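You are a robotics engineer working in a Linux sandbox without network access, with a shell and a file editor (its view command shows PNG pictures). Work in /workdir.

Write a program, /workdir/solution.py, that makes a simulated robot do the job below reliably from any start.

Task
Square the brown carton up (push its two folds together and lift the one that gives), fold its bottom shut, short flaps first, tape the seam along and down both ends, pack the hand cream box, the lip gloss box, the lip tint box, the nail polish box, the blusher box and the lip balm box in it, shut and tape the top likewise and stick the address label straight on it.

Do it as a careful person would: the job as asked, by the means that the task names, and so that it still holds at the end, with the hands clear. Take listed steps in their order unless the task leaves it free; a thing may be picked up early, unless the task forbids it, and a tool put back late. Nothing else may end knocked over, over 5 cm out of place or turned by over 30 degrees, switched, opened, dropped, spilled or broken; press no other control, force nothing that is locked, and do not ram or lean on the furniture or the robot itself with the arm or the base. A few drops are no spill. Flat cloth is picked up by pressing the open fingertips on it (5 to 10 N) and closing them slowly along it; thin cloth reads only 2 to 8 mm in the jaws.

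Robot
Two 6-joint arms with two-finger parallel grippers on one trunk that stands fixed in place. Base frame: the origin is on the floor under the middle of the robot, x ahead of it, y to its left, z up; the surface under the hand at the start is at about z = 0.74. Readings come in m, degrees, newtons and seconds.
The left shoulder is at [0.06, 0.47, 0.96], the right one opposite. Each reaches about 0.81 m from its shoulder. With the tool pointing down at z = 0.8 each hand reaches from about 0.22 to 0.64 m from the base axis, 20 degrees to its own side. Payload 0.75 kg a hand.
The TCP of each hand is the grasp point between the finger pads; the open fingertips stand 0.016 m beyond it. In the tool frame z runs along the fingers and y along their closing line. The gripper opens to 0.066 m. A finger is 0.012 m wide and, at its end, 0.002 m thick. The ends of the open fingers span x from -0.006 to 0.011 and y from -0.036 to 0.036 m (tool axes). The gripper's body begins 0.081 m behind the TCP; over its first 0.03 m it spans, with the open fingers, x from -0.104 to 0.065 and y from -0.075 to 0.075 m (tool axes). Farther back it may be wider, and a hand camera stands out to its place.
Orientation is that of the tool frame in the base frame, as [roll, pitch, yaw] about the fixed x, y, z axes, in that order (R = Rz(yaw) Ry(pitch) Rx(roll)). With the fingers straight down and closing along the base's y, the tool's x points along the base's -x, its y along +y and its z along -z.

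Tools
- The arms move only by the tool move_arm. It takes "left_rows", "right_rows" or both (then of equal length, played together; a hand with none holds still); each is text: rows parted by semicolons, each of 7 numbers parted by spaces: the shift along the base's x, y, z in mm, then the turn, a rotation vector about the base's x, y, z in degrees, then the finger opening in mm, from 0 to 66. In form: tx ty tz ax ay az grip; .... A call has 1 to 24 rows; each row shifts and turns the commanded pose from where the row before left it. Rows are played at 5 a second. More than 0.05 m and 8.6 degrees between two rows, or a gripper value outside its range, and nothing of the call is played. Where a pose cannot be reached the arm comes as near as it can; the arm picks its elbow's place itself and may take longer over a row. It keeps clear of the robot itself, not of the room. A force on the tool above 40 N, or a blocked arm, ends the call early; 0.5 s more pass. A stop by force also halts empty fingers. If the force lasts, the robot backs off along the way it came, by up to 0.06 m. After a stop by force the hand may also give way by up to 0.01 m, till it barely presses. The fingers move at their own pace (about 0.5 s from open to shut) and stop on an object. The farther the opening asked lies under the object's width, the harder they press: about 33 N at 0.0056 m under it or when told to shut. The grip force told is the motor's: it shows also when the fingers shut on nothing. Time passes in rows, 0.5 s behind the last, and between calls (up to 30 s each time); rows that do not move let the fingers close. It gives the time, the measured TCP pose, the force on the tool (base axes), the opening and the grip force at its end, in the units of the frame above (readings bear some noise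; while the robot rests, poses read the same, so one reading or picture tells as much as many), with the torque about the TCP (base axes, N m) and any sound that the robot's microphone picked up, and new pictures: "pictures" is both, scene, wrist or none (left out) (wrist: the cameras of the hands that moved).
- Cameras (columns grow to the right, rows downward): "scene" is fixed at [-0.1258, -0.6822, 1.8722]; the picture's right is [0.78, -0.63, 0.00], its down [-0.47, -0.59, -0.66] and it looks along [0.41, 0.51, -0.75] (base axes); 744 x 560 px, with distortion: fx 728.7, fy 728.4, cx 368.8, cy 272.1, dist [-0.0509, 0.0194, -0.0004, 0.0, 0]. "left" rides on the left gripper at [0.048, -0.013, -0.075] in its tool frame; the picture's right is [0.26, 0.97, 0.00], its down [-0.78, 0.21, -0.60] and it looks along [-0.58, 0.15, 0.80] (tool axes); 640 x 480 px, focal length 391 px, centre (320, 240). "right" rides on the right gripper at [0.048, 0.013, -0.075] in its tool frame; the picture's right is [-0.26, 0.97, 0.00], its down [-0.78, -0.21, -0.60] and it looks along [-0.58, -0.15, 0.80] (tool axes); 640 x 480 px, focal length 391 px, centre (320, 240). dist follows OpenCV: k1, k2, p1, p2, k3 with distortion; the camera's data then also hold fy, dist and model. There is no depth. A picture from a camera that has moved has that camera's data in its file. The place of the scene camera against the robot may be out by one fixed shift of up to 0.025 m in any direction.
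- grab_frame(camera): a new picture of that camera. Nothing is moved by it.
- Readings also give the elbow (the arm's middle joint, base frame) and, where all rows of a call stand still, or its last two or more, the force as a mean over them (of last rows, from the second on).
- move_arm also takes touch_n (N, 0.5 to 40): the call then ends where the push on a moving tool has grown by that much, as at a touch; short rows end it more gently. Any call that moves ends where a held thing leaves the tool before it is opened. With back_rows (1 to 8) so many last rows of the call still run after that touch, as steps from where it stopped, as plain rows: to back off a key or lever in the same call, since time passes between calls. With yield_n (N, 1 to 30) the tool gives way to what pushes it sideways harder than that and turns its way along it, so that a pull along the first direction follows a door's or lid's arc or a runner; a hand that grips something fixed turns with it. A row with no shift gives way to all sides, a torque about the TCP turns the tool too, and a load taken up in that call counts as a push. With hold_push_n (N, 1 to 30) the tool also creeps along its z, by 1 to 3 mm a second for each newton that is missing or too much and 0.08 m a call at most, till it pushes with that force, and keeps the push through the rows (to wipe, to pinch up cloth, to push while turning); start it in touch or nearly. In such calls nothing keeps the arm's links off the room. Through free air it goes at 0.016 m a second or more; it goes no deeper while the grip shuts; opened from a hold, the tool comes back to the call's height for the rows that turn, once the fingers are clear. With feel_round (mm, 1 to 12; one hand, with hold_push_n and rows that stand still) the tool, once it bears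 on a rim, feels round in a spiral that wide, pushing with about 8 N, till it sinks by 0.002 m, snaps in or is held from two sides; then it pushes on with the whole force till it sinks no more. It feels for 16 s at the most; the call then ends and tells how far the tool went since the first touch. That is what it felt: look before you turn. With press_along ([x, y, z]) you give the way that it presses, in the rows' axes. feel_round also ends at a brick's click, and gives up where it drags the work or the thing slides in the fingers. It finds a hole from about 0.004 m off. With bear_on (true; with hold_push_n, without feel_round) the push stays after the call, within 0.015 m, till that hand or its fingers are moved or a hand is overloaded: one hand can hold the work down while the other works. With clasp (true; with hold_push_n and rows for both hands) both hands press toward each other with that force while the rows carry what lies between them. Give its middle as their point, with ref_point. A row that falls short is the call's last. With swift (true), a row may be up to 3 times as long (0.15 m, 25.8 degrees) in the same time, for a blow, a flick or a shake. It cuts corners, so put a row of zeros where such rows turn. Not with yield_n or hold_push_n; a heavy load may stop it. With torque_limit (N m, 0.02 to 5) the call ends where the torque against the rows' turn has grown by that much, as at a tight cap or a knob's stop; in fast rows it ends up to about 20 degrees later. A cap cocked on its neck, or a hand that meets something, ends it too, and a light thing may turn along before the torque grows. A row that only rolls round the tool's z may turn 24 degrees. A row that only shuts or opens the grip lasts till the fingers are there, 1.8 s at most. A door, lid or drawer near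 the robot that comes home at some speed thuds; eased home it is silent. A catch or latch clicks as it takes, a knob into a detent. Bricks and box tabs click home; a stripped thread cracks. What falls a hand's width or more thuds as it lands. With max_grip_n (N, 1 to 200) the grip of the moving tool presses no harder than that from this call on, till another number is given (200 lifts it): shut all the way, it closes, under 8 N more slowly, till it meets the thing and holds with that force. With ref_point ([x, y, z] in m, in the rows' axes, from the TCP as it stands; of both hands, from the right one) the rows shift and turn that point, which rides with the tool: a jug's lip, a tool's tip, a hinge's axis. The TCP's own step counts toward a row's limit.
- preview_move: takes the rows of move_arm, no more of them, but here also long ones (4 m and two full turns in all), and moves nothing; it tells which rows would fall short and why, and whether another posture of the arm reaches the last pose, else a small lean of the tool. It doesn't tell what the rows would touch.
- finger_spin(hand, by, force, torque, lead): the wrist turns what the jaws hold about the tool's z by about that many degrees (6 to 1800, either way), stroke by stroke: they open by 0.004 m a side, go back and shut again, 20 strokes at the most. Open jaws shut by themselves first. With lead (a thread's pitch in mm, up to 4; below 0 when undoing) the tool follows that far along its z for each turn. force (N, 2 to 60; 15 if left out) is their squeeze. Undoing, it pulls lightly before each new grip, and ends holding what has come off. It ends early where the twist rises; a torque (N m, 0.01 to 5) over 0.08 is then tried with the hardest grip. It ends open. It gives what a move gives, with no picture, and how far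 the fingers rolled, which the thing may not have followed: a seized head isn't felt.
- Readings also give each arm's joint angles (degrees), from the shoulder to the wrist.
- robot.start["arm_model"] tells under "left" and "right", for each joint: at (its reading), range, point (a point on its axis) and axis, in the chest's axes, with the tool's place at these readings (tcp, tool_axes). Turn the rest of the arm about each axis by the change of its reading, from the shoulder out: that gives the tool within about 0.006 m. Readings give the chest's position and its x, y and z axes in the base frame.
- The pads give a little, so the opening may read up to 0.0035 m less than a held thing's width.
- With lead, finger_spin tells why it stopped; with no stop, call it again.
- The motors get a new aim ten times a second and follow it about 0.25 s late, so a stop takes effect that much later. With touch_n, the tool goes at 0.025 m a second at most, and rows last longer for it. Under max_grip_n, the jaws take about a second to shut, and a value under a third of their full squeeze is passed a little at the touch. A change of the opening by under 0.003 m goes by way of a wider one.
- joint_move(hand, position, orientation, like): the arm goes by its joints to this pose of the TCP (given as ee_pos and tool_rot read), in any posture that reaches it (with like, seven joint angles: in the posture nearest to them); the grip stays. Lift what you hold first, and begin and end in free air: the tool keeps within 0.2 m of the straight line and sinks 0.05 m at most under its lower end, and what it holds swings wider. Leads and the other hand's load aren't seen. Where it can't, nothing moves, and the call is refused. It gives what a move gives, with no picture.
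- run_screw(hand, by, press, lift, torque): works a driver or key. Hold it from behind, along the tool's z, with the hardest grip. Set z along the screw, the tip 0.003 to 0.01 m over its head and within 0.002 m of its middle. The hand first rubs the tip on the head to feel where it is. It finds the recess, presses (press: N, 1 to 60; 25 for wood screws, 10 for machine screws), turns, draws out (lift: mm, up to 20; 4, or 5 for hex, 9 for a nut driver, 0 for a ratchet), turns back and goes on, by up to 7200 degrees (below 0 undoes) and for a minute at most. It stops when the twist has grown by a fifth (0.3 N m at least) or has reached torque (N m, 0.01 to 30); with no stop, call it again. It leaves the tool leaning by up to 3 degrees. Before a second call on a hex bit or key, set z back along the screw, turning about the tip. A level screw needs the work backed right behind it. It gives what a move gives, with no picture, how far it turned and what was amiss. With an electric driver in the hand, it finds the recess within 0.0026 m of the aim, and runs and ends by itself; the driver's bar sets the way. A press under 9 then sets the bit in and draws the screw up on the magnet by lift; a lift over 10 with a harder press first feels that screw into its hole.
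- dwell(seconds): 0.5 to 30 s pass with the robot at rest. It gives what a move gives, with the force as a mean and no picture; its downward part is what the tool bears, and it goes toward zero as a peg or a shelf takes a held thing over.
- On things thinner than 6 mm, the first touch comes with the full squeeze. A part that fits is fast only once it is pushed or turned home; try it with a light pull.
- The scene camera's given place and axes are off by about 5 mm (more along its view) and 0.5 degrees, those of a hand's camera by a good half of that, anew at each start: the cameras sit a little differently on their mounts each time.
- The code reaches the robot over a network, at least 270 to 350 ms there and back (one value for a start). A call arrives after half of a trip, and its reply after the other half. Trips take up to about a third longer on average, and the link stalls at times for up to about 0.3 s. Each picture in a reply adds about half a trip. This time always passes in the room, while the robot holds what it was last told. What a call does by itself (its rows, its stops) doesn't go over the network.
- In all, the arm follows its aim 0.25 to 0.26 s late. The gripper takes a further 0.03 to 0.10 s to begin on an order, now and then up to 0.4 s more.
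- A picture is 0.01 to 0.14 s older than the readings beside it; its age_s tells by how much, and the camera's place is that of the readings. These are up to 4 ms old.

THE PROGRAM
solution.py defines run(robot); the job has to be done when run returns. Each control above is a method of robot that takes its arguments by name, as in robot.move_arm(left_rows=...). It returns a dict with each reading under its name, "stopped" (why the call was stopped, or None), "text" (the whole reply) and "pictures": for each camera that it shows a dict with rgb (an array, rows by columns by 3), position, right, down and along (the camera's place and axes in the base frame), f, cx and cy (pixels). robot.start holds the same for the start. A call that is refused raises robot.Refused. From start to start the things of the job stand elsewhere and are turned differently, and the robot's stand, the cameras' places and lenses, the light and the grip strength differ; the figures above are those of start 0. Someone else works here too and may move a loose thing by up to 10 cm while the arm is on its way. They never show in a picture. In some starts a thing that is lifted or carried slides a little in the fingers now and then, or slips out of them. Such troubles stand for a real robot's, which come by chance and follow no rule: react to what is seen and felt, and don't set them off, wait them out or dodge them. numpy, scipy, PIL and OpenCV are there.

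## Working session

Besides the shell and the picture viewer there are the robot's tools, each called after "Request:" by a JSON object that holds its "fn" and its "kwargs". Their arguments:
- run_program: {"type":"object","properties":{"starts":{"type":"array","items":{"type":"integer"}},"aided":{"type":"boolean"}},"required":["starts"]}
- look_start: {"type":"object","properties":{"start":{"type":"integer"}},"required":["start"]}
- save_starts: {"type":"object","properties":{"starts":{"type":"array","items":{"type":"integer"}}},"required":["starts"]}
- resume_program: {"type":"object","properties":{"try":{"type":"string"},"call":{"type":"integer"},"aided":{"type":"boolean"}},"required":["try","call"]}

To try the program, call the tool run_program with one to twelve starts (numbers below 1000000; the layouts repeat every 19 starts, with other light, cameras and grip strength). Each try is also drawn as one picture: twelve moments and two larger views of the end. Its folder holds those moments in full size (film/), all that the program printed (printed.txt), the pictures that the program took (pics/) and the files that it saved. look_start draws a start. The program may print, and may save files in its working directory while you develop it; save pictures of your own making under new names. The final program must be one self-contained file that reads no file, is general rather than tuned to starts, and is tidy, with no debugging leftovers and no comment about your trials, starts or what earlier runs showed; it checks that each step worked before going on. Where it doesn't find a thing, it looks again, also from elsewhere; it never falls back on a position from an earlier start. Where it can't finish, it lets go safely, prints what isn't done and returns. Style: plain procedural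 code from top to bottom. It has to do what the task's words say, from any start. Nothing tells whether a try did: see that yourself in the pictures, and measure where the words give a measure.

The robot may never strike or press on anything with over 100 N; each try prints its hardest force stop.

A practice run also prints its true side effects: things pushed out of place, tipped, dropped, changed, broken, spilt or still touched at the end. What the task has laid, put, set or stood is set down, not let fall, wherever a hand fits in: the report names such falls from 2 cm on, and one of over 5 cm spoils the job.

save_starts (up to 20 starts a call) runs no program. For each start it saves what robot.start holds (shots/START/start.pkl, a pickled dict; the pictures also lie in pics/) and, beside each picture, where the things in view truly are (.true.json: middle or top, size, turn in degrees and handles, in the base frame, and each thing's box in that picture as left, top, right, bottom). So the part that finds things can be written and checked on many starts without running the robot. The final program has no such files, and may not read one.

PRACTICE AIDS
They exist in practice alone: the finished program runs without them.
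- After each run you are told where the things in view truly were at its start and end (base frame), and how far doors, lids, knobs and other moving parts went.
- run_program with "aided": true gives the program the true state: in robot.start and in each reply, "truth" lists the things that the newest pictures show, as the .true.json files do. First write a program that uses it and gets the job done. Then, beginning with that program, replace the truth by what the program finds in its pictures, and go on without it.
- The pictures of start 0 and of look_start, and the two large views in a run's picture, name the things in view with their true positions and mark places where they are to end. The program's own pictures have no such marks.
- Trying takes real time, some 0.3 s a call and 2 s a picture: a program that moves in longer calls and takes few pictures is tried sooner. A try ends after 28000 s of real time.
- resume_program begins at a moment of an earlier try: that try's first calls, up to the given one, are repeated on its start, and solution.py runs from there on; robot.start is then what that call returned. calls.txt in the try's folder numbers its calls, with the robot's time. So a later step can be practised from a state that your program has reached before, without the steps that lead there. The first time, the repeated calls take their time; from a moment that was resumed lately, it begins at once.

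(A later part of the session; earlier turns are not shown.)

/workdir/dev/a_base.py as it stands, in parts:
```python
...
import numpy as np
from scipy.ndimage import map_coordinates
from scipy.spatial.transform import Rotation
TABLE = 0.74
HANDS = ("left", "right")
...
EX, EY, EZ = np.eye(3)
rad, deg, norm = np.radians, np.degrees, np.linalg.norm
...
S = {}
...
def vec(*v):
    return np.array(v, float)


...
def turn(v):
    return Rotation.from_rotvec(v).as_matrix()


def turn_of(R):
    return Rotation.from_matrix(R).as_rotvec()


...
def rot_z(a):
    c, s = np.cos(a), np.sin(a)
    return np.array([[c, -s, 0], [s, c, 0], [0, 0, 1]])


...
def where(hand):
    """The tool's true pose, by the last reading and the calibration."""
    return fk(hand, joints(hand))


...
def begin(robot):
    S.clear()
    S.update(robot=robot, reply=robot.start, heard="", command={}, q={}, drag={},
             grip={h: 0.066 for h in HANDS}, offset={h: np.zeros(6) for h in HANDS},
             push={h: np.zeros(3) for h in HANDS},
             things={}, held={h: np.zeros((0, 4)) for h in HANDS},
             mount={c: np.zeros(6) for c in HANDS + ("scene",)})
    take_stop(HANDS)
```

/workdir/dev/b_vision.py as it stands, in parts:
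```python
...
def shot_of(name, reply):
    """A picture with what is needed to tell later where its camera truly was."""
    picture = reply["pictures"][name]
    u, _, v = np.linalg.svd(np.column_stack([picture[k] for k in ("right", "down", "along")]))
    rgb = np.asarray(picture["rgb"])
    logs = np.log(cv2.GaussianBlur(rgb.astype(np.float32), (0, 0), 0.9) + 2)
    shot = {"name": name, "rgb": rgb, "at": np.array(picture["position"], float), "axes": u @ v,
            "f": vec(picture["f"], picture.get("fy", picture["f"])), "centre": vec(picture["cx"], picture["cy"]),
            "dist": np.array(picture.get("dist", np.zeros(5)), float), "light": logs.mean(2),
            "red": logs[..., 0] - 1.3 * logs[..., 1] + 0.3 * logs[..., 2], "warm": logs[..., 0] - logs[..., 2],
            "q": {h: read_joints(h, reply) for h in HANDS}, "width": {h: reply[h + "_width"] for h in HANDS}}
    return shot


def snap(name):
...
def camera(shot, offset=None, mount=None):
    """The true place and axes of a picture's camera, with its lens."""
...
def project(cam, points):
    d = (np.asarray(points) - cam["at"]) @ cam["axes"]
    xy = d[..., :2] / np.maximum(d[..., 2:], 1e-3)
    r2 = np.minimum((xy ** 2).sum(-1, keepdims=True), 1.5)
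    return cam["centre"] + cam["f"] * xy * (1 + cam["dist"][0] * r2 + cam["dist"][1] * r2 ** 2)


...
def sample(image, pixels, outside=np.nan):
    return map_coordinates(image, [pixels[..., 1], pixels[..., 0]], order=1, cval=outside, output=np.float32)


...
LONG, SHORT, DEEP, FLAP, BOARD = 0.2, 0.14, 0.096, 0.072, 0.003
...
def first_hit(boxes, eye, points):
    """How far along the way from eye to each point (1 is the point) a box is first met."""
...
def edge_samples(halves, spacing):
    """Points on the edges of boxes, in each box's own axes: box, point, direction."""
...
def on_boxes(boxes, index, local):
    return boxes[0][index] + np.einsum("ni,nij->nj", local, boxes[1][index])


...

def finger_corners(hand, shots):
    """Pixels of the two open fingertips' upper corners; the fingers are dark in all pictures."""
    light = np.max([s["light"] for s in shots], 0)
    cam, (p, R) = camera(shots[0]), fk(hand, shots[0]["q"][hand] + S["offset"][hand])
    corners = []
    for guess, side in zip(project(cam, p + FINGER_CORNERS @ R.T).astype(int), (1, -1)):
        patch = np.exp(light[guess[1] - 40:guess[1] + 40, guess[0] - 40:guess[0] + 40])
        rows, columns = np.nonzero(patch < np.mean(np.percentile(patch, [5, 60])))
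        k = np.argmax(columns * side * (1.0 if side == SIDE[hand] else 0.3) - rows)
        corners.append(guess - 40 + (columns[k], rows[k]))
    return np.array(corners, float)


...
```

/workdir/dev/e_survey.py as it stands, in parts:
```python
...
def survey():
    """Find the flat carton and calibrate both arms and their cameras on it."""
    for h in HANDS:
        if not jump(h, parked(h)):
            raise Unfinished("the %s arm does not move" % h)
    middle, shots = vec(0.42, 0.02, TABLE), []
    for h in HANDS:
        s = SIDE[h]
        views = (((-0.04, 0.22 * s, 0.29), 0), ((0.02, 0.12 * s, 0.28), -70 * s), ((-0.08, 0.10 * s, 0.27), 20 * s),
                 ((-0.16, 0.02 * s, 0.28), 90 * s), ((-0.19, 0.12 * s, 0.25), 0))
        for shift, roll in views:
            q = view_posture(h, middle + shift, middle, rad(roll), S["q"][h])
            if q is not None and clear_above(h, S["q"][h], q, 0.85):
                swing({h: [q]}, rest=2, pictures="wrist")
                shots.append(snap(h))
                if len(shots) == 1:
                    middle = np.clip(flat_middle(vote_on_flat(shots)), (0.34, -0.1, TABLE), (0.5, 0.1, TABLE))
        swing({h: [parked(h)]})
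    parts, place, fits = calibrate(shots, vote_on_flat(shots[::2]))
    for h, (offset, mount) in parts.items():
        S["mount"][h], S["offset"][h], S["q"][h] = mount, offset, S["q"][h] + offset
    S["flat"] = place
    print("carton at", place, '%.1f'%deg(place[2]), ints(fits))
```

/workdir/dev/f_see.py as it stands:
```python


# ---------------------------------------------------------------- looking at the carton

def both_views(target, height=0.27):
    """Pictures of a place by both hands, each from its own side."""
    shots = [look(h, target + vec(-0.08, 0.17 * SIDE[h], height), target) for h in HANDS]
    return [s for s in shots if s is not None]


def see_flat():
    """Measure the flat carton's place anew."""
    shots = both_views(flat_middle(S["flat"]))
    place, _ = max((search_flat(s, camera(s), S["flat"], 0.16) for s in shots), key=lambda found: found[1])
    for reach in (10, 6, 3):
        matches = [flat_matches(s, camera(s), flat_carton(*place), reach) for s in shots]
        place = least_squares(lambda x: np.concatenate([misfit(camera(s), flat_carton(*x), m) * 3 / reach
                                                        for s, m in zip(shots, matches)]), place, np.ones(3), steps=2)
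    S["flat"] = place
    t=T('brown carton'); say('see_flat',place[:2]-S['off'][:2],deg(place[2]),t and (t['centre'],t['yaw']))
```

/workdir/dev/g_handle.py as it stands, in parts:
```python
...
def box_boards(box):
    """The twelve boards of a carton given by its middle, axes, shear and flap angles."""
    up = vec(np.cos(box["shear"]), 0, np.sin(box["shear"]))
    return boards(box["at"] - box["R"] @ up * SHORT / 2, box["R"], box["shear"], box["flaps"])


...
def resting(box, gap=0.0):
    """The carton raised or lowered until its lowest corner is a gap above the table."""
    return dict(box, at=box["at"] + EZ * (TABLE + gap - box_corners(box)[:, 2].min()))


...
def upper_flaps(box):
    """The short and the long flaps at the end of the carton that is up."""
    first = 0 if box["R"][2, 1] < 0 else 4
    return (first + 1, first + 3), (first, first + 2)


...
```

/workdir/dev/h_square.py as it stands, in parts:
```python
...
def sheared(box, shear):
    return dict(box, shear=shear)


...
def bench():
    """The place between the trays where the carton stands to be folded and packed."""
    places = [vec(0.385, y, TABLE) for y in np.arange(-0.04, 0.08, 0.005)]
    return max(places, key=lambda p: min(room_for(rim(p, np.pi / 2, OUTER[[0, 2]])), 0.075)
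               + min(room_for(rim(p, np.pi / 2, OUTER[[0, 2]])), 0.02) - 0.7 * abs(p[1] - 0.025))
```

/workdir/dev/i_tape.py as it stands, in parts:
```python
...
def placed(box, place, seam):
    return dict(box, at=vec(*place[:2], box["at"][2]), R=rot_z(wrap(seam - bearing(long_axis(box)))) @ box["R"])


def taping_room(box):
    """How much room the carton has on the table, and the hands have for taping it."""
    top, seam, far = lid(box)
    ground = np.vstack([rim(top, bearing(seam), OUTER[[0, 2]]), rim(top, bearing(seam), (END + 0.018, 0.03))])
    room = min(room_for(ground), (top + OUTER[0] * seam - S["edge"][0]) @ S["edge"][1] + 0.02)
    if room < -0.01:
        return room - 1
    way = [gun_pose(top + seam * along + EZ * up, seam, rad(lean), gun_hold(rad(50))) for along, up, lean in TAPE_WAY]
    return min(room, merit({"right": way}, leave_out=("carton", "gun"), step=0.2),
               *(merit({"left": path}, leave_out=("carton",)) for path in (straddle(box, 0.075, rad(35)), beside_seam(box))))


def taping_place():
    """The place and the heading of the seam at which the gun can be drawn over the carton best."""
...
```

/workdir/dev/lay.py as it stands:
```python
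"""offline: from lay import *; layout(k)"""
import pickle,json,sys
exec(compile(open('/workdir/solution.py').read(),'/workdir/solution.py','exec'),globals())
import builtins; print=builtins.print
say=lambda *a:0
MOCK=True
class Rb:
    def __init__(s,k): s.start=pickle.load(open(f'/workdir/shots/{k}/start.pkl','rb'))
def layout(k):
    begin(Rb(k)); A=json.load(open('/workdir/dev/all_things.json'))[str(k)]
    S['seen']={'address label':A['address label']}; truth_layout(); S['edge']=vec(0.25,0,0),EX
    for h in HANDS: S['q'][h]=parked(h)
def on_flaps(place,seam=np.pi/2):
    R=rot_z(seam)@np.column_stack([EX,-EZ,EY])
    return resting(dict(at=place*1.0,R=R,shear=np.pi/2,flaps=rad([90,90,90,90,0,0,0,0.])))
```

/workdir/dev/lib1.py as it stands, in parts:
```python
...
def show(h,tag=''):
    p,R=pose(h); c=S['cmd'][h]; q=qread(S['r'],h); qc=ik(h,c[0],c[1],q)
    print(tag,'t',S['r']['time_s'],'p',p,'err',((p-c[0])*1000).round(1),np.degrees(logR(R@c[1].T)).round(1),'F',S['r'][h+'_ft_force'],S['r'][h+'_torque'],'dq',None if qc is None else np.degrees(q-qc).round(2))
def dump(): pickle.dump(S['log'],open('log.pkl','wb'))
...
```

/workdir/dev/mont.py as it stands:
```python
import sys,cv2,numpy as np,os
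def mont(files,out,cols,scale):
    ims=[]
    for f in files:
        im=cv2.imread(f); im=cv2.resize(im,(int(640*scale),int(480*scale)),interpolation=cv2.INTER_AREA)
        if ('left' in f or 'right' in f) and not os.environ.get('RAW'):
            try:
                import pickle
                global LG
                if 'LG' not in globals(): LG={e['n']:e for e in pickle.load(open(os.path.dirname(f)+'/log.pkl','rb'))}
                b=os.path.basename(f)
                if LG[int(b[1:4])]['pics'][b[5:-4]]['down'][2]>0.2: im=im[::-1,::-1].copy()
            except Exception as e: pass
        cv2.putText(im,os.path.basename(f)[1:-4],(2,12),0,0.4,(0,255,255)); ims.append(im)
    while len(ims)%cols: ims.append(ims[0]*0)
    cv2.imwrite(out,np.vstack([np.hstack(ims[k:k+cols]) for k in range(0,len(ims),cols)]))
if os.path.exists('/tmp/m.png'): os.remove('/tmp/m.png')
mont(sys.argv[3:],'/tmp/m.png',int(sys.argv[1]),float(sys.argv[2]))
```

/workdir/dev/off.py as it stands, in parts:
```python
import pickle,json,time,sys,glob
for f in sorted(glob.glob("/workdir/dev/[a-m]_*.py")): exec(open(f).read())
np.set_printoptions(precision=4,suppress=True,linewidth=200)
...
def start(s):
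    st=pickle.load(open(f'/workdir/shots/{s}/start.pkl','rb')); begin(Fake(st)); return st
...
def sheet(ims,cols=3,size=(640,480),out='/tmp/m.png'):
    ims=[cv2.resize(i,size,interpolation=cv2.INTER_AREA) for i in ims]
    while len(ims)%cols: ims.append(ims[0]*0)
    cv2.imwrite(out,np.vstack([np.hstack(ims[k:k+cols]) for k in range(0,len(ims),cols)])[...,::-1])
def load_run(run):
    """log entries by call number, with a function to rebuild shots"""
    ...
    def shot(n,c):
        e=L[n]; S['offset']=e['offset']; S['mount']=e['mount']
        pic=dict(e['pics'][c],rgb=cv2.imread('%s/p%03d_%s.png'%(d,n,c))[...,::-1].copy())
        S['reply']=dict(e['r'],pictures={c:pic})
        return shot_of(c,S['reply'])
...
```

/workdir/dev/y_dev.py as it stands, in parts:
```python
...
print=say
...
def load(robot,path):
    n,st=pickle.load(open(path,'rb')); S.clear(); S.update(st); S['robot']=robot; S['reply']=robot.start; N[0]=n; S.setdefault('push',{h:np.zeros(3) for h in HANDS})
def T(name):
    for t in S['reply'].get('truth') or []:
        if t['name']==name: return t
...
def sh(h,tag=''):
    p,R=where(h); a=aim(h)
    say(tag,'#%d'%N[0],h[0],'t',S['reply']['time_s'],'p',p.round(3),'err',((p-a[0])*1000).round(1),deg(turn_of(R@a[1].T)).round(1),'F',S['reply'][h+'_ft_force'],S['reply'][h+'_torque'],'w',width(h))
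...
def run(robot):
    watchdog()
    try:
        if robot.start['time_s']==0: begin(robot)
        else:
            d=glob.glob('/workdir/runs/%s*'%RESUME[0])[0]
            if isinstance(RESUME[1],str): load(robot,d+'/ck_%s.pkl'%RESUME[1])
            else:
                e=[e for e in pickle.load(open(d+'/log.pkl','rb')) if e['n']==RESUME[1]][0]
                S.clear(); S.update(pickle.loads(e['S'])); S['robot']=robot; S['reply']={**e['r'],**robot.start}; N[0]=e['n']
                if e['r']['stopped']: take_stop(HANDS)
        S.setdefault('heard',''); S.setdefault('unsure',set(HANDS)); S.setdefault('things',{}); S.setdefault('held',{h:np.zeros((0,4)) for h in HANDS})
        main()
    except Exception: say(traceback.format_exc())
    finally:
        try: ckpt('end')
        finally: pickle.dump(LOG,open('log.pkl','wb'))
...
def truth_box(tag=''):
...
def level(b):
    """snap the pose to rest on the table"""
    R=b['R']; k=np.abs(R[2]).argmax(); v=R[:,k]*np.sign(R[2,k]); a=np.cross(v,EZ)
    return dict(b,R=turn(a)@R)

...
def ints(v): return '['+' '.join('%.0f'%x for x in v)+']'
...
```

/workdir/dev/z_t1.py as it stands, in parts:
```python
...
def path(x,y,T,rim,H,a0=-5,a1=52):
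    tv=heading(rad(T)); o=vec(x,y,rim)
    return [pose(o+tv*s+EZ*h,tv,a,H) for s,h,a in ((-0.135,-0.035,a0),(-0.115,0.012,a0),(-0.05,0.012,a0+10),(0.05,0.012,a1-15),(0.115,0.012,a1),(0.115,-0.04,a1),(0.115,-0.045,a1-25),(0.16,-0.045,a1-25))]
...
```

View /tmp/m.png

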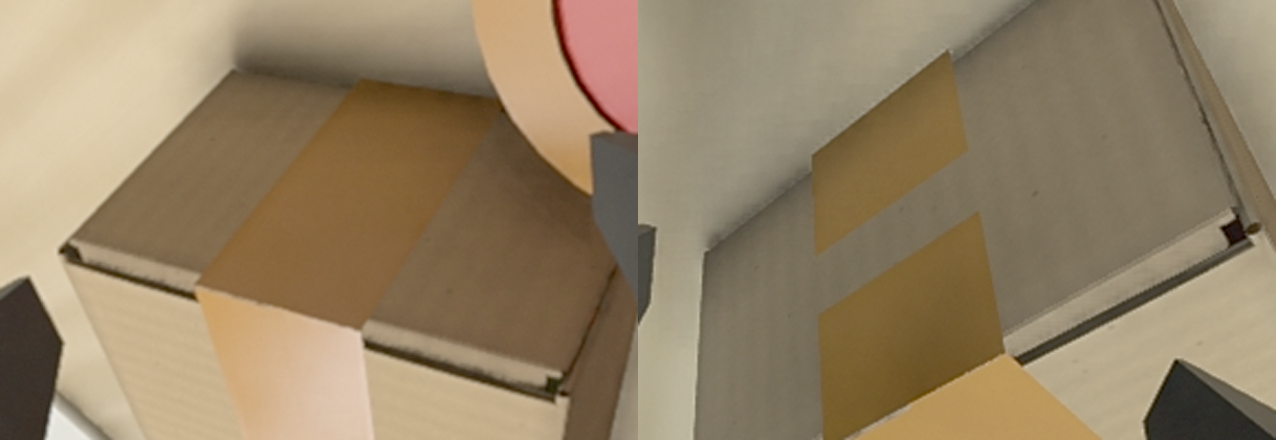

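```bash
cd /workdir/dev; cat > z4.py <<'E'
from off import *
ims=[]; W={}
for d in sorted(glob.glob('/workdir/runs/0[45][156]_start*')):
    r=os.path.basename(d) if (os:=__import__('os')) else 0
    if r[:3] not in('045','046','051'): continue
    L,shot=load_run(r); o={}
    for n in sorted(L):
        for c,p in L[n]['pics'].items():
            if c!='scene' and n<20 and abs(abs(p['position'][1])-0.37)<0.04 and p['position'][2]>1.05: o[c]=n
    print(r,o); W[r]=o
json.dump(W,open('wide.json','w'))
for r in ('045_start0','045_start4','045_start9','046_start13','045_start8','051_start12'):
    L,shot=load_run(r); ims+=[shot(W[r][c],c)['rgb'] for c in HANDS]
sheet(ims,4,(400,300))
E
python3 z4.py
```

```text
045_start0 {'left': 16, 'right': 17}
045_start1 {'left': 16, 'right': 17}
045_start10 {'left': 16, 'right': 17}
045_start12 {'left': 16, 'right': 17}
045_start13 {}
045_start16 {'left': 16, 'right': 17}
045_start4 {'left': 16, 'right': 17}
045_start6 {'left': 16, 'right': 17}
045_start8 {'left': 16, 'right': 17}
045_start9 {'left': 16, 'right': 17}
046_start10 {'left': 15, 'right': 16}
046_start13 {'left': 15, 'right': 16}
046_start16 {'left': 15, 'right': 16}
046_start4 {'left': 15, 'right': 16}
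046_start8 {'left': 15, 'right': 16}
051_start0 {'left': 15, 'right': 16}
051_start1 {'left': 15, 'right': 16}
051_start12 {'left': 15, 'right': 16}
051_start13 {'left': 15, 'right': 16}
051_start4 {'left': 15, 'right': 16}
051_start6 {'left': 15, 'right': 16}
```

View /tmp/m.png

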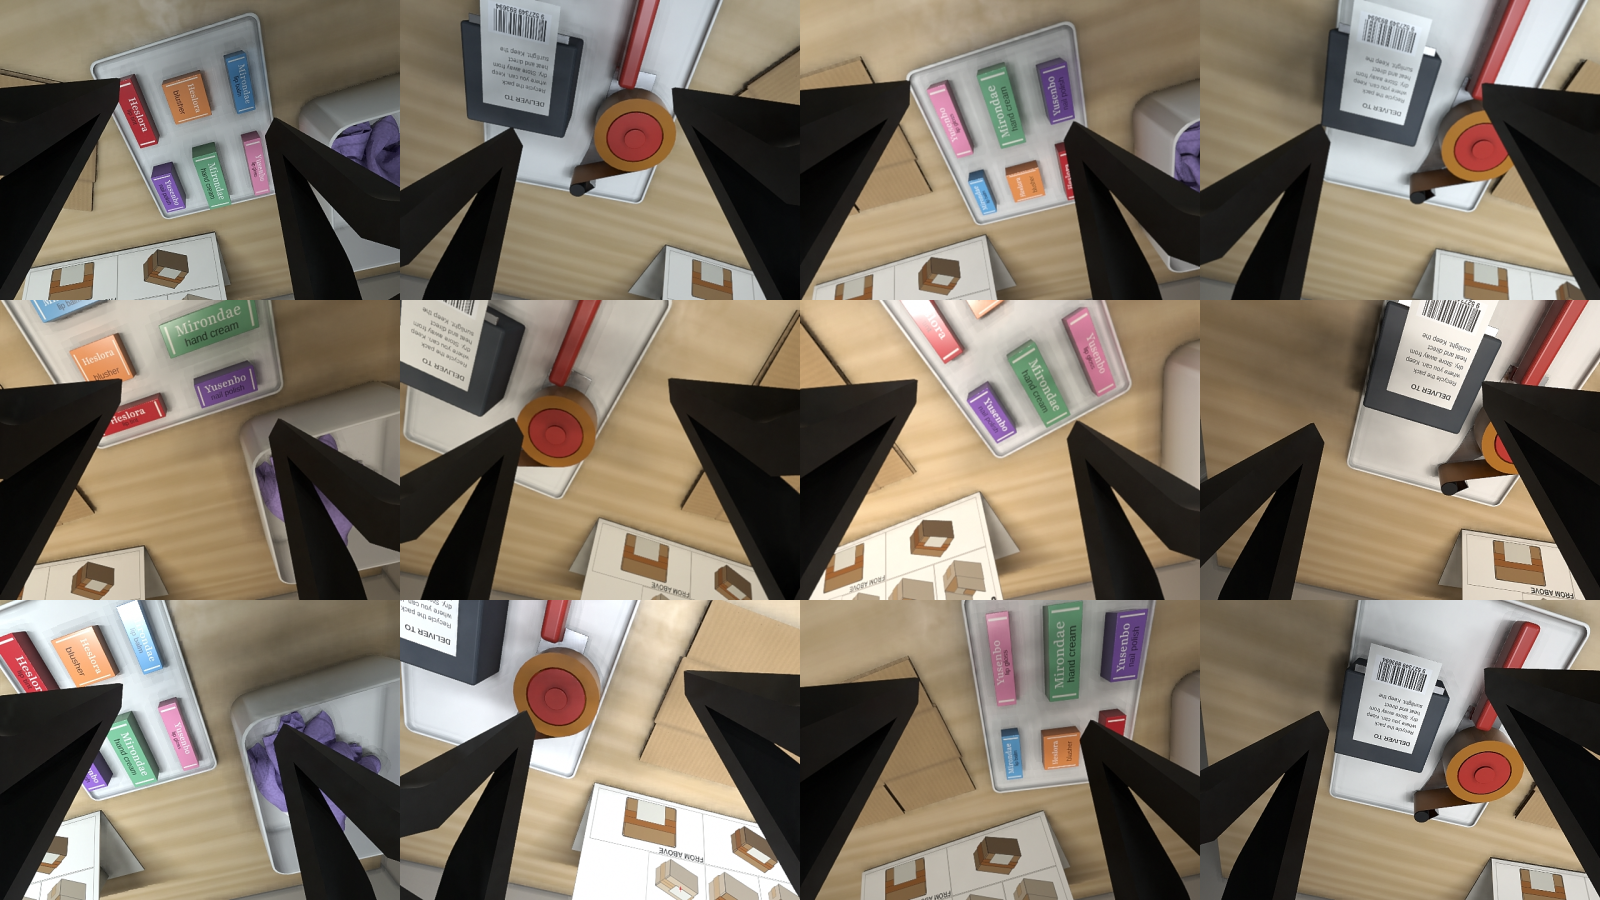

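```bash
cd /workdir/dev; python3 - <<'E'
import pickle,glob,os
for d in sorted(glob.glob('/workdir/runs/0[1-5]*_start*')):
    if not os.path.exists(d+'/log.pkl'): continue
    o=[(e['n'],c[0]) for e in pickle.load(open(d+'/log.pkl','rb')) for c in e['pics'] if 0.019<e['r'].get('right_width',0)<0.025 and c=='right' and e['r'].get('right_grip_force',0)>10]
    if o: print(os.path.basename(d),o)
E
python3 - <<'E'
import sys; sys.path.insert(0,'/workdir/dev')
from off import *
ims=[]
for k in range(19):
    st=start(k); sh=shot_of('scene',st); cam=camera(sh)
    x,y=np.meshgrid(np.arange(0.1,0.4,0.0025),np.arange(-0.3,0.5,0.0025),indexing='ij'); px=project(cam,np.stack([x,y,x*0+TABLE],-1)).astype(np.float32)
    im=cv2.remap(sh['rgb'],px[...,0],px[...,1],cv2.INTER_LINEAR)
    for v in (0.2,0.25,0.3): im[int((v-0.1)/0.0025),::4]=(255,0,0)
    im[::4,120]=(0,255,0); cv2.putText(im,str(k),(2,12),0,0.5,(255,255,0)); ims.append(im)
sheet(ims,4,(320,120))
E
```

```text
019_start11 [(19, 'r'), (20, 'r'), (22, 'r'), (24, 'r')]
021_start11 [(27, 'r')]
034_start11 [(150, 'r')]
035_start11 [(176, 'r')]
036_start11 [(175, 'r')]
```

View /tmp/m.png

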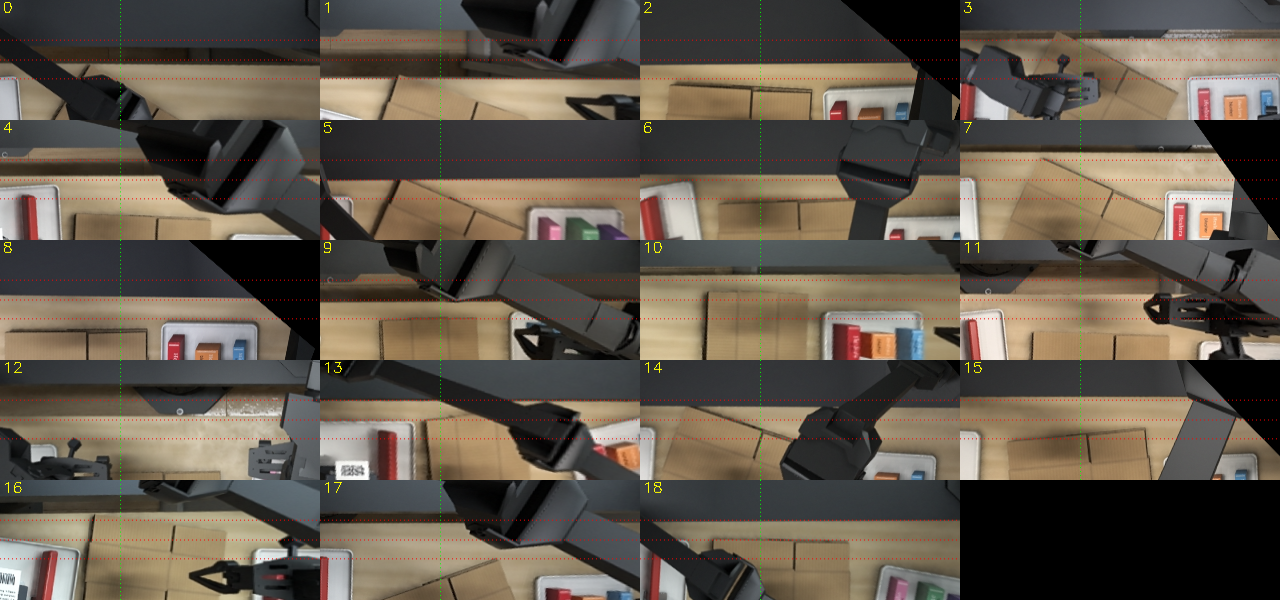

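```bash
cd /workdir/dev; R=../runs; RAW=1 python3 mont.py 3 0.75 $R/034_start11/p150_right.png $R/035_start11/p176_right.png $R/019_start11/p022_right.png $R/055_start6/p324_left.png $R/055_start6/p328_left.png $R/055_start6/p365_right.png
cat > z5.py <<'E'
from lay import *
for k in (1,0,4,6,13,16,8,9,12):
    layout(k); o=[]
    for e in (0.25,0.29):
      for up in (0,1):
        S['edge']=vec(e,0,0),EX; S['box']=on_flaps(bench())
        if up: S['box']=resting(dict(S['box'],R=turn(EY*np.pi)@S['box']['R']))
        p=taping_place(); o.append('%s %d %.3f'%(p[0][:2],deg(p[1]),taping_room(placed(S['box'],*p))))
    print(k,o)
E
timeout 400 python3 z5.py
```

```text
1 ['[ 0.385 -0.006] 150 0.019', '[ 0.385 -0.006] 150 0.032', '[ 0.385 -0.006] 150 0.019', '[ 0.385 -0.006] 150 0.026']
0 ['[ 0.385 -0.006] 150 0.019', '[ 0.385 -0.006] 150 0.032', '[ 0.385 -0.006] 150 0.019', '[ 0.385 -0.006] 150 0.026']
4 ['[ 0.385 -0.006] 150 0.019', '[ 0.385 -0.006] 150 0.032', '[ 0.385 -0.006] 150 0.019', '[ 0.385 -0.006] 150 0.026']
6 ['[0.355 0.006] 158 0.015', '[0.385 0.018] 150 0.017', '[0.37  0.006] 150 0.005', '[0.385 0.018] 150 0.017']
13 ['[0.355 0.006] 158 0.015', '[0.385 0.018] 150 0.017', '[0.37  0.006] 150 0.005', '[0.385 0.018] 150 0.017']
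16 ['[0.355 0.006] 158 0.015', '[0.385 0.018] 150 0.017', '[0.37  0.006] 150 0.005', '[0.385 0.018] 150 0.017']
8 ['[ 0.385 -0.018] 150 0.018', '[ 0.385 -0.018] 150 0.018', '[ 0.385 -0.018] 150 0.018', '[ 0.385 -0.018] 150 0.018']
9 ['[ 0.385 -0.006] 150 0.019', '[ 0.385 -0.006] 150 0.032', '[ 0.385 -0.006] 150 0.019', '[ 0.385 -0.006] 150 0.026']
12 ['[ 0.385 -0.006] 150 0.019', '[ 0.385 -0.006] 150 0.029', '[ 0.385 -0.006] 150 0.019', '[ 0.385 -0.006] 150 0.026']
```

View /tmp/m.png

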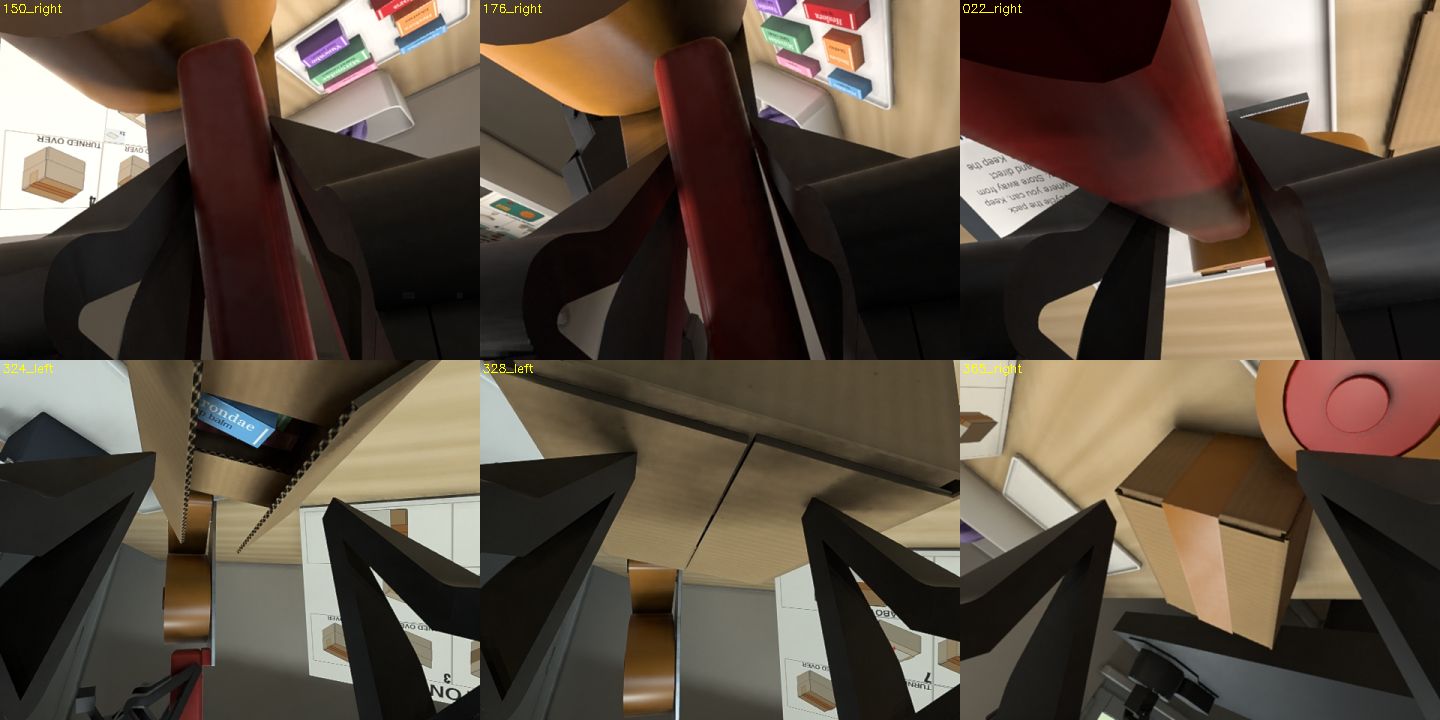

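```bash
cd /workdir/dev; sed -i 's/(top + OUTER\[0\] \* seam - S\["edge"\]\[0\]) @ S\["edge"\]\[1\] + 0.02/(top + OUTER[0] * seam)[0] - 0.27/' i_tape.py; sed -i 's/^from scipy.ndimage import map_coordinates/from scipy.ndimage import map_coordinates\nfrom scipy.optimize import minimize/' a_base.py
cat > d_edges.py <<'E'


# ---------------------------------------------------------------- fitting shapes to the edges in pictures

def edge_field(shot, blur):
    """The picture's edges as doubled-angle vectors, so that text and grain cancel where they are blurred."""
    if "edges" not in shot:
        layers = np.dstack([shot["light"], 0.8 * shot["warm"], 3.5 * cv2.GaussianBlur(shot["red"], (0, 0), 1.0)])
        dx, dy = (cv2.Sobel(layers, cv2.CV_32F, *order) / 8 for order in ((1, 0), (0, 1)))
        thin = cv2.Canny(*(np.clip(d * 4000, -3e4, 3e4).astype(np.int16) for d in (dx, dy)), 45, 80, L2gradient=True)
        field = ((dx + 1j * dy) ** 2).sum(2)
        length = np.maximum(abs(np.cos(np.angle(field) / 2)), abs(np.sin(np.angle(field) / 2)))
        field *= (thin > 0) * (S["fingers"][shot["name"]] == 0) / (abs(field) + 0.02 ** 2) / length
        shot["edges"] = {0: np.dstack([field.real, field.imag]).astype(np.float32)}
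    if blur not in shot["edges"]:
        field = cv2.GaussianBlur(shot["edges"][0], (0, 0), blur) * (2.5 * blur)
        shot["edges"][blur] = field / np.maximum(norm(field, axis=2, keepdims=True), 1)
    return shot["edges"][blur]


def box_shape(boxes, spacing=0.012):
    """A shape: points on edges, the edges' directions there, and the boxes that may hide them."""
    key = (boxes[2].tobytes(), spacing)
    if key not in EDGE_SAMPLES:
        EDGE_SAMPLES[key] = edge_samples(boxes[2], spacing)
    index, local, axis = EDGE_SAMPLES[key]
    return on_boxes(boxes, index, local), boxes[1][index, axis], boxes


EDGE_SAMPLES = {}


def in_sight(shot, cam, points, boxes):
    """Which points lie in the picture, hidden neither by the boxes nor by the camera's own fingers."""
    clear = sample(S["fingers"][shot["name"]], project(cam, points), 1.0) == 0
    return clear & ((points - cam["at"]) @ cam["axes"][:, 2] > 0.04) & (first_hit(boxes, cam["at"], points) > 0.997)


def edge_score(shots, shape, blur, seen=None, shifts=np.zeros((1, 3))):
    """The share of a shape's visible edges that lie on edges in the pictures, for each shift of it."""
    points, along, boxes = shape
    total, count = 0.0, 20
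    for k, shot in enumerate(shots):
        cam = shot["camera"]
        keep = in_sight(shot, cam, points, boxes) if seen is None else seen[k]
        t = (project(cam, points[keep] + along[keep] * 1e-4) - project(cam, points[keep])) @ (1, 1j)
        normal = -t ** 2 / (abs(t) ** 2 + 1e-4)
        pixels, field = project(cam, points[keep] + shifts[:, None]), edge_field(shot, blur)
        fit = sample(field[..., 0], pixels, 0.0) * normal.real + sample(field[..., 1], pixels, 0.0) * normal.imag
        total, count = total + np.maximum(fit, -0.1).sum(1), count + keep.sum()
    return total / count


def grid(reach, step):
    """Shifts on the table within a circle."""
    line = np.arange(-int(reach / step), int(reach / step) + 1) * step
    return np.array([(a, b, 0) for a in line for b in line if np.hypot(a, b) <= reach + step / 3])


def scan(shots, model, starts, shifts, blur, count=4):
    """The best few of all starts, each with the shift of its first two numbers that suits it best."""
    found = []
    for x in starts:
        scores = edge_score(shots, model(x), blur, shifts=shifts)
        found.append((scores.max(), np.r_[x[:2] + shifts[scores.argmax(), :2], x[2:]]))
    return [x for _, x in sorted(found, key=lambda item: -item[0])[:count]]


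def refine(shots, model, x, steps, blurs=(3, 1.5)):
    """Adjust a model's numbers until its edges lie on those in the pictures. Returns the score and them."""
    for blur in blurs:
        points, _, boxes = model(x)
        seen = [in_sight(s, s["camera"], points, boxes) for s in shots]
        scale = np.array(steps) * blur
        result = minimize(lambda u: -edge_score(shots, model(x + u * scale), blur, seen)[0], np.zeros(len(x)), method="Nelder-Mead",
                          options=dict(initial_simplex=np.vstack([np.zeros(len(x)), np.eye(len(x))]) - 0.2,
                                       xatol=0.1, fatol=0.002, maxfev=50 * len(x)))
        x = x + result.x * scale
    return -result.fun, x


def best_fit(shots, model, starts, steps):
    return max((refine(shots, model, x, steps) for x in starts), key=lambda item: item[0])
E
python3 - <<'E'
s=open('/workdir/dev/b_vision.py').read()
s=s.replace('''for h in HANDS}}
    return shot
''','''for h in HANDS}}
    shot["camera"] = camera(shot)
    return shot
''')
s=s.replace('''def finger_corners(''','''def finger_mask(shots):
    """The pixels that a hand's open fingers cover: they are dark in all its pictures."""
    light = np.max([s["light"] - np.percentile(s["light"], 85) for s in shots], 0)
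    dark = cv2.morphologyEx((light < -1.0).astype(np.uint8), cv2.MORPH_OPEN, np.ones((5, 5)))
    return cv2.dilate(dark, np.ones((9, 9))).astype(np.float32)


def finger_corners(''')
open('/workdir/dev/b_vision.py','w').write(s)
s=open('/workdir/dev/e_survey.py').read()
s=s.replace('''S["q"][h] + offset
''','''S["q"][h] + offset
        S["fingers"][h] = finger_mask([s for s in shots if s["name"] == h])
''')
open('/workdir/dev/e_survey.py','w').write(s)
s=open('/workdir/dev/a_base.py').read()
s=s.replace('things={}, held','things={}, fingers={}, held')
open('/workdir/dev/a_base.py','w').write(s)
E
cat >> f_see.py <<'E'


def posed(box, x):
    """The carton at (x, y), turned about the vertical and sheared."""
    return dict(box, at=vec(x[0], x[1], box["at"][2] + (np.sin(x[3]) - np.sin(box["shear"])) * SHORT / 2 * box["R"][2, 2]),
                R=rot_z(x[2]) @ box["R"], shear=x[3])


def fit_flaps(shots, box, flaps):
    """The carton with some of its flaps at the angles that the pictures show."""
    for flap in flaps:
        def score(angle):
            trial = box_boards(dict(box, flaps=np.where(np.arange(8) == flap, angle, box["flaps"])))
            points, along, _ = box_shape(tuple(part[4 + flap:5 + flap] for part in trial), 0.006)
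            return edge_score(shots, (points, along, trial), 2)[0] - 0.04 * abs(angle - box["flaps"][flap])

        box = dict(box, flaps=np.where(np.arange(8) == flap, max(rad(np.arange(-90, 103, 3)), key=score), box["flaps"]))
    return box


def fit_box(shots, box, reach, turns, shears, flaps):
    """The carton's pose in some pictures, searched for round a guess, and how well it fits."""
    def model(x):
        return box_shape(box_boards(posed(box, x)))

    steps = (0.001, 0.001, 0.01, 0.01 * (len(shears) > 1))
    starts = [vec(*box["at"][:2], a, shear) for a in rad(turns) for shear in shears]
    _, x = best_fit(shots, model, scan(shots, model, starts, grid(reach, 0.007), 5), steps)
    box = fit_flaps(shots, posed(box, x), flaps)
    score, x = refine(shots, model, vec(*x[:2], 0, x[3]), steps)
    return score, posed(box, x)
E
cat > zlib.py <<'E'
E
rm zlib.py
cat > vt.py <<'E'
"""offline vision tests: from vt import *"""
import pickle,json,time,sys,glob,os
for f in sorted(glob.glob("/workdir/dev/[a-m]_*.py"))+['/workdir/dev/y_dev.py']: exec(open(f).read())
import builtins; print=builtins.print
say=lambda *a:0
FM={}
def masks(start):
    if start not in FM:
        for d in sorted(glob.glob('/workdir/runs/*_start%d'%start))[::-1]:
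            if not os.path.exists(d+'/log.pkl'): continue
            L=[e for e in pickle.load(open(d+'/log.pkl','rb')) if e['n']<15]
            P={h:[f for e in L for f in ['%s/p%03d_%s.png'%(d,e['n'],h)] if h in e['pics']] for h in HANDS}
            if min(map(len,P.values()))>=3:
                FM[start]={h:finger_mask([{'light':np.log(cv2.GaussianBlur(cv2.imread(f).astype(np.float32),(0,0),0.9)+2).mean(2)} for f in P[h]]) for h in HANDS}; break
    return FM[start]
class Run:
    def __init__(s,run):
        s.d=glob.glob('/workdir/runs/%s'%run)[0]; s.L={e['n']:e for e in pickle.load(open(s.d+'/log.pkl','rb'))}; s.start=int(run.split('start')[1])
    def at(s,n):
        e=s.L[n]; S.clear(); S.update(pickle.loads(e['S'])); S['reply']=dict(e['r'],pictures={}); N[0]=n
        if not S.get('fingers'): S['fingers']=masks(s.start)
    def shot(s,n,c=None):
        e=s.L[n]; c=c or [k for k in e['pics'] if k!='scene'][0]
        r={}
        for k in sorted(s.L):
            if k<=n: r.update(s.L[k]['r'])
        return shot_of(c,dict(r,pictures={c:dict(e['pics'][c],rgb=cv2.imread('%s/p%03d_%s.png'%(s.d,n,c))[...,::-1].copy())}))
    def pics(s): return [(n,c) for n in sorted(s.L) for c in s.L[n]['pics'] if c!='scene']
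def draw(shot,shape,col=(0,255,0),im=None):
    im=shot['rgb'].copy() if im is None else im; P,_,B=shape; cam=shot['camera']
    for u in project(cam,P[in_sight(shot,cam,P,B)]): cv2.circle(im,(int(round(u[0]*4)),int(round(u[1]*4))),4,col,-1,8,2)
    return im
def edges_im(shot):
    edge_field(shot,2); return np.repeat(np.clip(255*norm(shot['edges'][0],axis=2),0,255).astype(np.uint8)[...,None],3,2)
def sheet(ims,cols=3,size=(640,480),out='/tmp/m.png'):
    ims=[cv2.resize(i,size,interpolation=cv2.INTER_AREA) for i in ims]
    while len(ims)%cols: ims.append(ims[0]*0)
    cv2.imwrite(out,np.vstack([np.hstack(ims[k:k+cols]) for k in range(0,len(ims),cols)])[...,::-1])
E
cat > z6.py <<'E'
from vt import *
ims=[]; rng=np.random.default_rng(0)
for name in sys.argv[1:]:
    r=Run(name); P=r.pics()
    for (a,ca),(b,cb) in zip(P,P[1:]):
        if (ca,cb)==('left','right') and b-a<=2 and a>20:
            r.at(b)
            if 'box' not in S: continue
            tb=level(truth_box()); shots=[r.shot(a),r.shot(b)]; g=S['box']
            if (tb['R'].T@g['R']).trace()<2: print('guess off',b); g=tb
            opened=abs(tb['flaps']).max()<0.3; up=abs(g['R'][2,1])>0.7
            t=time.time()
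            sc,f=fit_box(shots,g,0.035,np.arange(-12,13,4),rad(np.arange(-16,17,4))+g['shear'] if opened else [rad(90)],sum(upper_flaps(g)[::-1],()) if up and not opened else ())
            print(name,b,'sc %.2f'%sc,'err',ints(1000*(f['at']-tb['at'])),'yaw %.1f'%deg(turn_of(f['R']@tb['R'].T)[2]),'sh %.0f/%.0f'%(deg(f['shear']),deg(tb['shear'])),ints(deg(f['flaps'])),ints(deg(tb['flaps'])),'guess',ints(1000*(g['at']-tb['at'])),'%.1fs'%(time.time()-t))
            if len(ims)<12: ims+=[draw(shots[0],box_shape(box_boards(f),0.005)),edges_im(shots[0])]
sheet(ims,4,(400,300))
E
timeout 500 python3 z6.py 052_start6 053_start6 054_start6 055_start6
```

```text
052_start6 46 sc 0.49 err [1 -1 -0] yaw -0.5 sh 50/50 [0 0 0 0 0 0 0 0] [0 -0 0 0 0 0 0 0] guess [0 2 1] 1.5s
052_start6 57 sc 0.60 err [2 -3 1] yaw 0.2 sh 37/36 [0 -0 0 0 0 0 0 0] [0 -0 -3 0 0 0 -0 0] guess [-21 -11 1] 2.2s
052_start6 73 sc 0.57 err [1 -1 -0] yaw -0.3 sh 90/92 [0 -0 -3 0 0 0 -0 0] [-0 -1 -3 -1 0 0 -0 0] guess [2 1 -0] 1.8s
052_start6 86 sc 0.56 err [-0 2 -0] yaw -0.4 sh 90/90 [0 81 -6 90 0 0 -0 0] [-0 83 -3 89 0 0 -0 -1] guess [0 -3 -0] 1.3s
053_start6 97 sc 0.54 err [0 1 1] yaw -1.1 sh 90/87 [0 81 -3 93 0 0 -0 -1] [1 83 -3 89 0 -1 -0 -1] guess [-6 -7 1] 1.3s
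053_start6 109 sc 0.58 err [-1 -1 -0] yaw -0.4 sh 90/90 [54 87 51 90 0 -1 -0 -1] [53 87 53 89 0 -1 -0 -1] guess [1 1 -0] 1.2s
054_start6 173 sc 0.39 err [-1 1 1] yaw -0.5 sh 90/89 [93 -18 96 15 0 -1 -0 -1] [90 90 90 90 0 -1 -0 -1] guess [-2 3 1] 1.0s
054_start6 185 sc 0.21 err [97 -1 0] yaw -0.1 sh 90/89 [90 90 90 90 0 -1 -0 -1] [90 90 90 90 0 -1 -0 -1] guess [69 0 0] 0.6s
054_start6 197 sc 0.68 err [0 -0 -0] yaw -0.0 sh 90/89 [90 90 90 90 0 -3 -3 -3] [90 90 90 90 0 -1 1 -1] guess [-3 -1 -0] 0.9s
054_start6 220 sc 0.66 err [-0 -2 0] yaw -0.3 sh 90/89 [90 90 90 90 -72 -69 -69 -87] [90 90 90 90 -73 -72 -76 -72] guess [1 -3 0] 1.2s
055_start6 184 sc 0.58 err [1 -2 0] yaw -0.3 sh 90/89 [90 90 90 90 0 -1 -0 -1] [90 90 90 90 0 -1 -0 -1] guess [-51 -8 0] 0.7s
055_start6 196 sc 0.65 err [0 -0 -0] yaw 0.1 sh 90/89 [90 90 90 90 0 -3 -3 0] [90 90 90 90 1 -1 1 -1] guess [-4 -2 -0] 1.3s
055_start6 219 sc 0.63 err [-0 -2 0] yaw -0.1 sh 90/89 [90 90 90 90 -72 -69 -69 -90] [90 90 90 90 -72 -72 -75 -72] guess [2 -2 0] 1.2s
055_start6 290 sc 0.66 err [-0 2 -0] yaw -0.3 sh 90/89 [90 90 90 90 -69 87 -69 84] [90 90 90 90 -71 88 -75 83] guess [-1 -1 -0] 1.2s
055_start6 300 sc 0.60 err [3 2 -0] yaw 0.5 sh 90/89 [90 90 90 90 -72 87 -72 81] [90 90 90 90 -71 88 -75 82] guess [-1 7 -0] 1.2s
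055_start6 315 sc 0.68 err [-1 -0 0] yaw -0.5 sh 90/89 [90 90 90 90 39 87 39 87] [90 90 90 90 41 88 39 86] guess [4 4 0] 1.3s
055_start6 379 sc 0.29 err [-6 5 0] yaw -1.1 sh 90/89 [90 90 90 90 96 63 36 90] [90 90 90 90 90 90 90 90] guess [0 -0 0] 1.1s
055_start6 395 sc 0.45 err [0 -2 -0] yaw -0.7 sh 90/89 [90 90 90 90 93 48 63 -18] [90 90 90 90 90 90 90 90] guess [-5 2 -0] 1.1s
```

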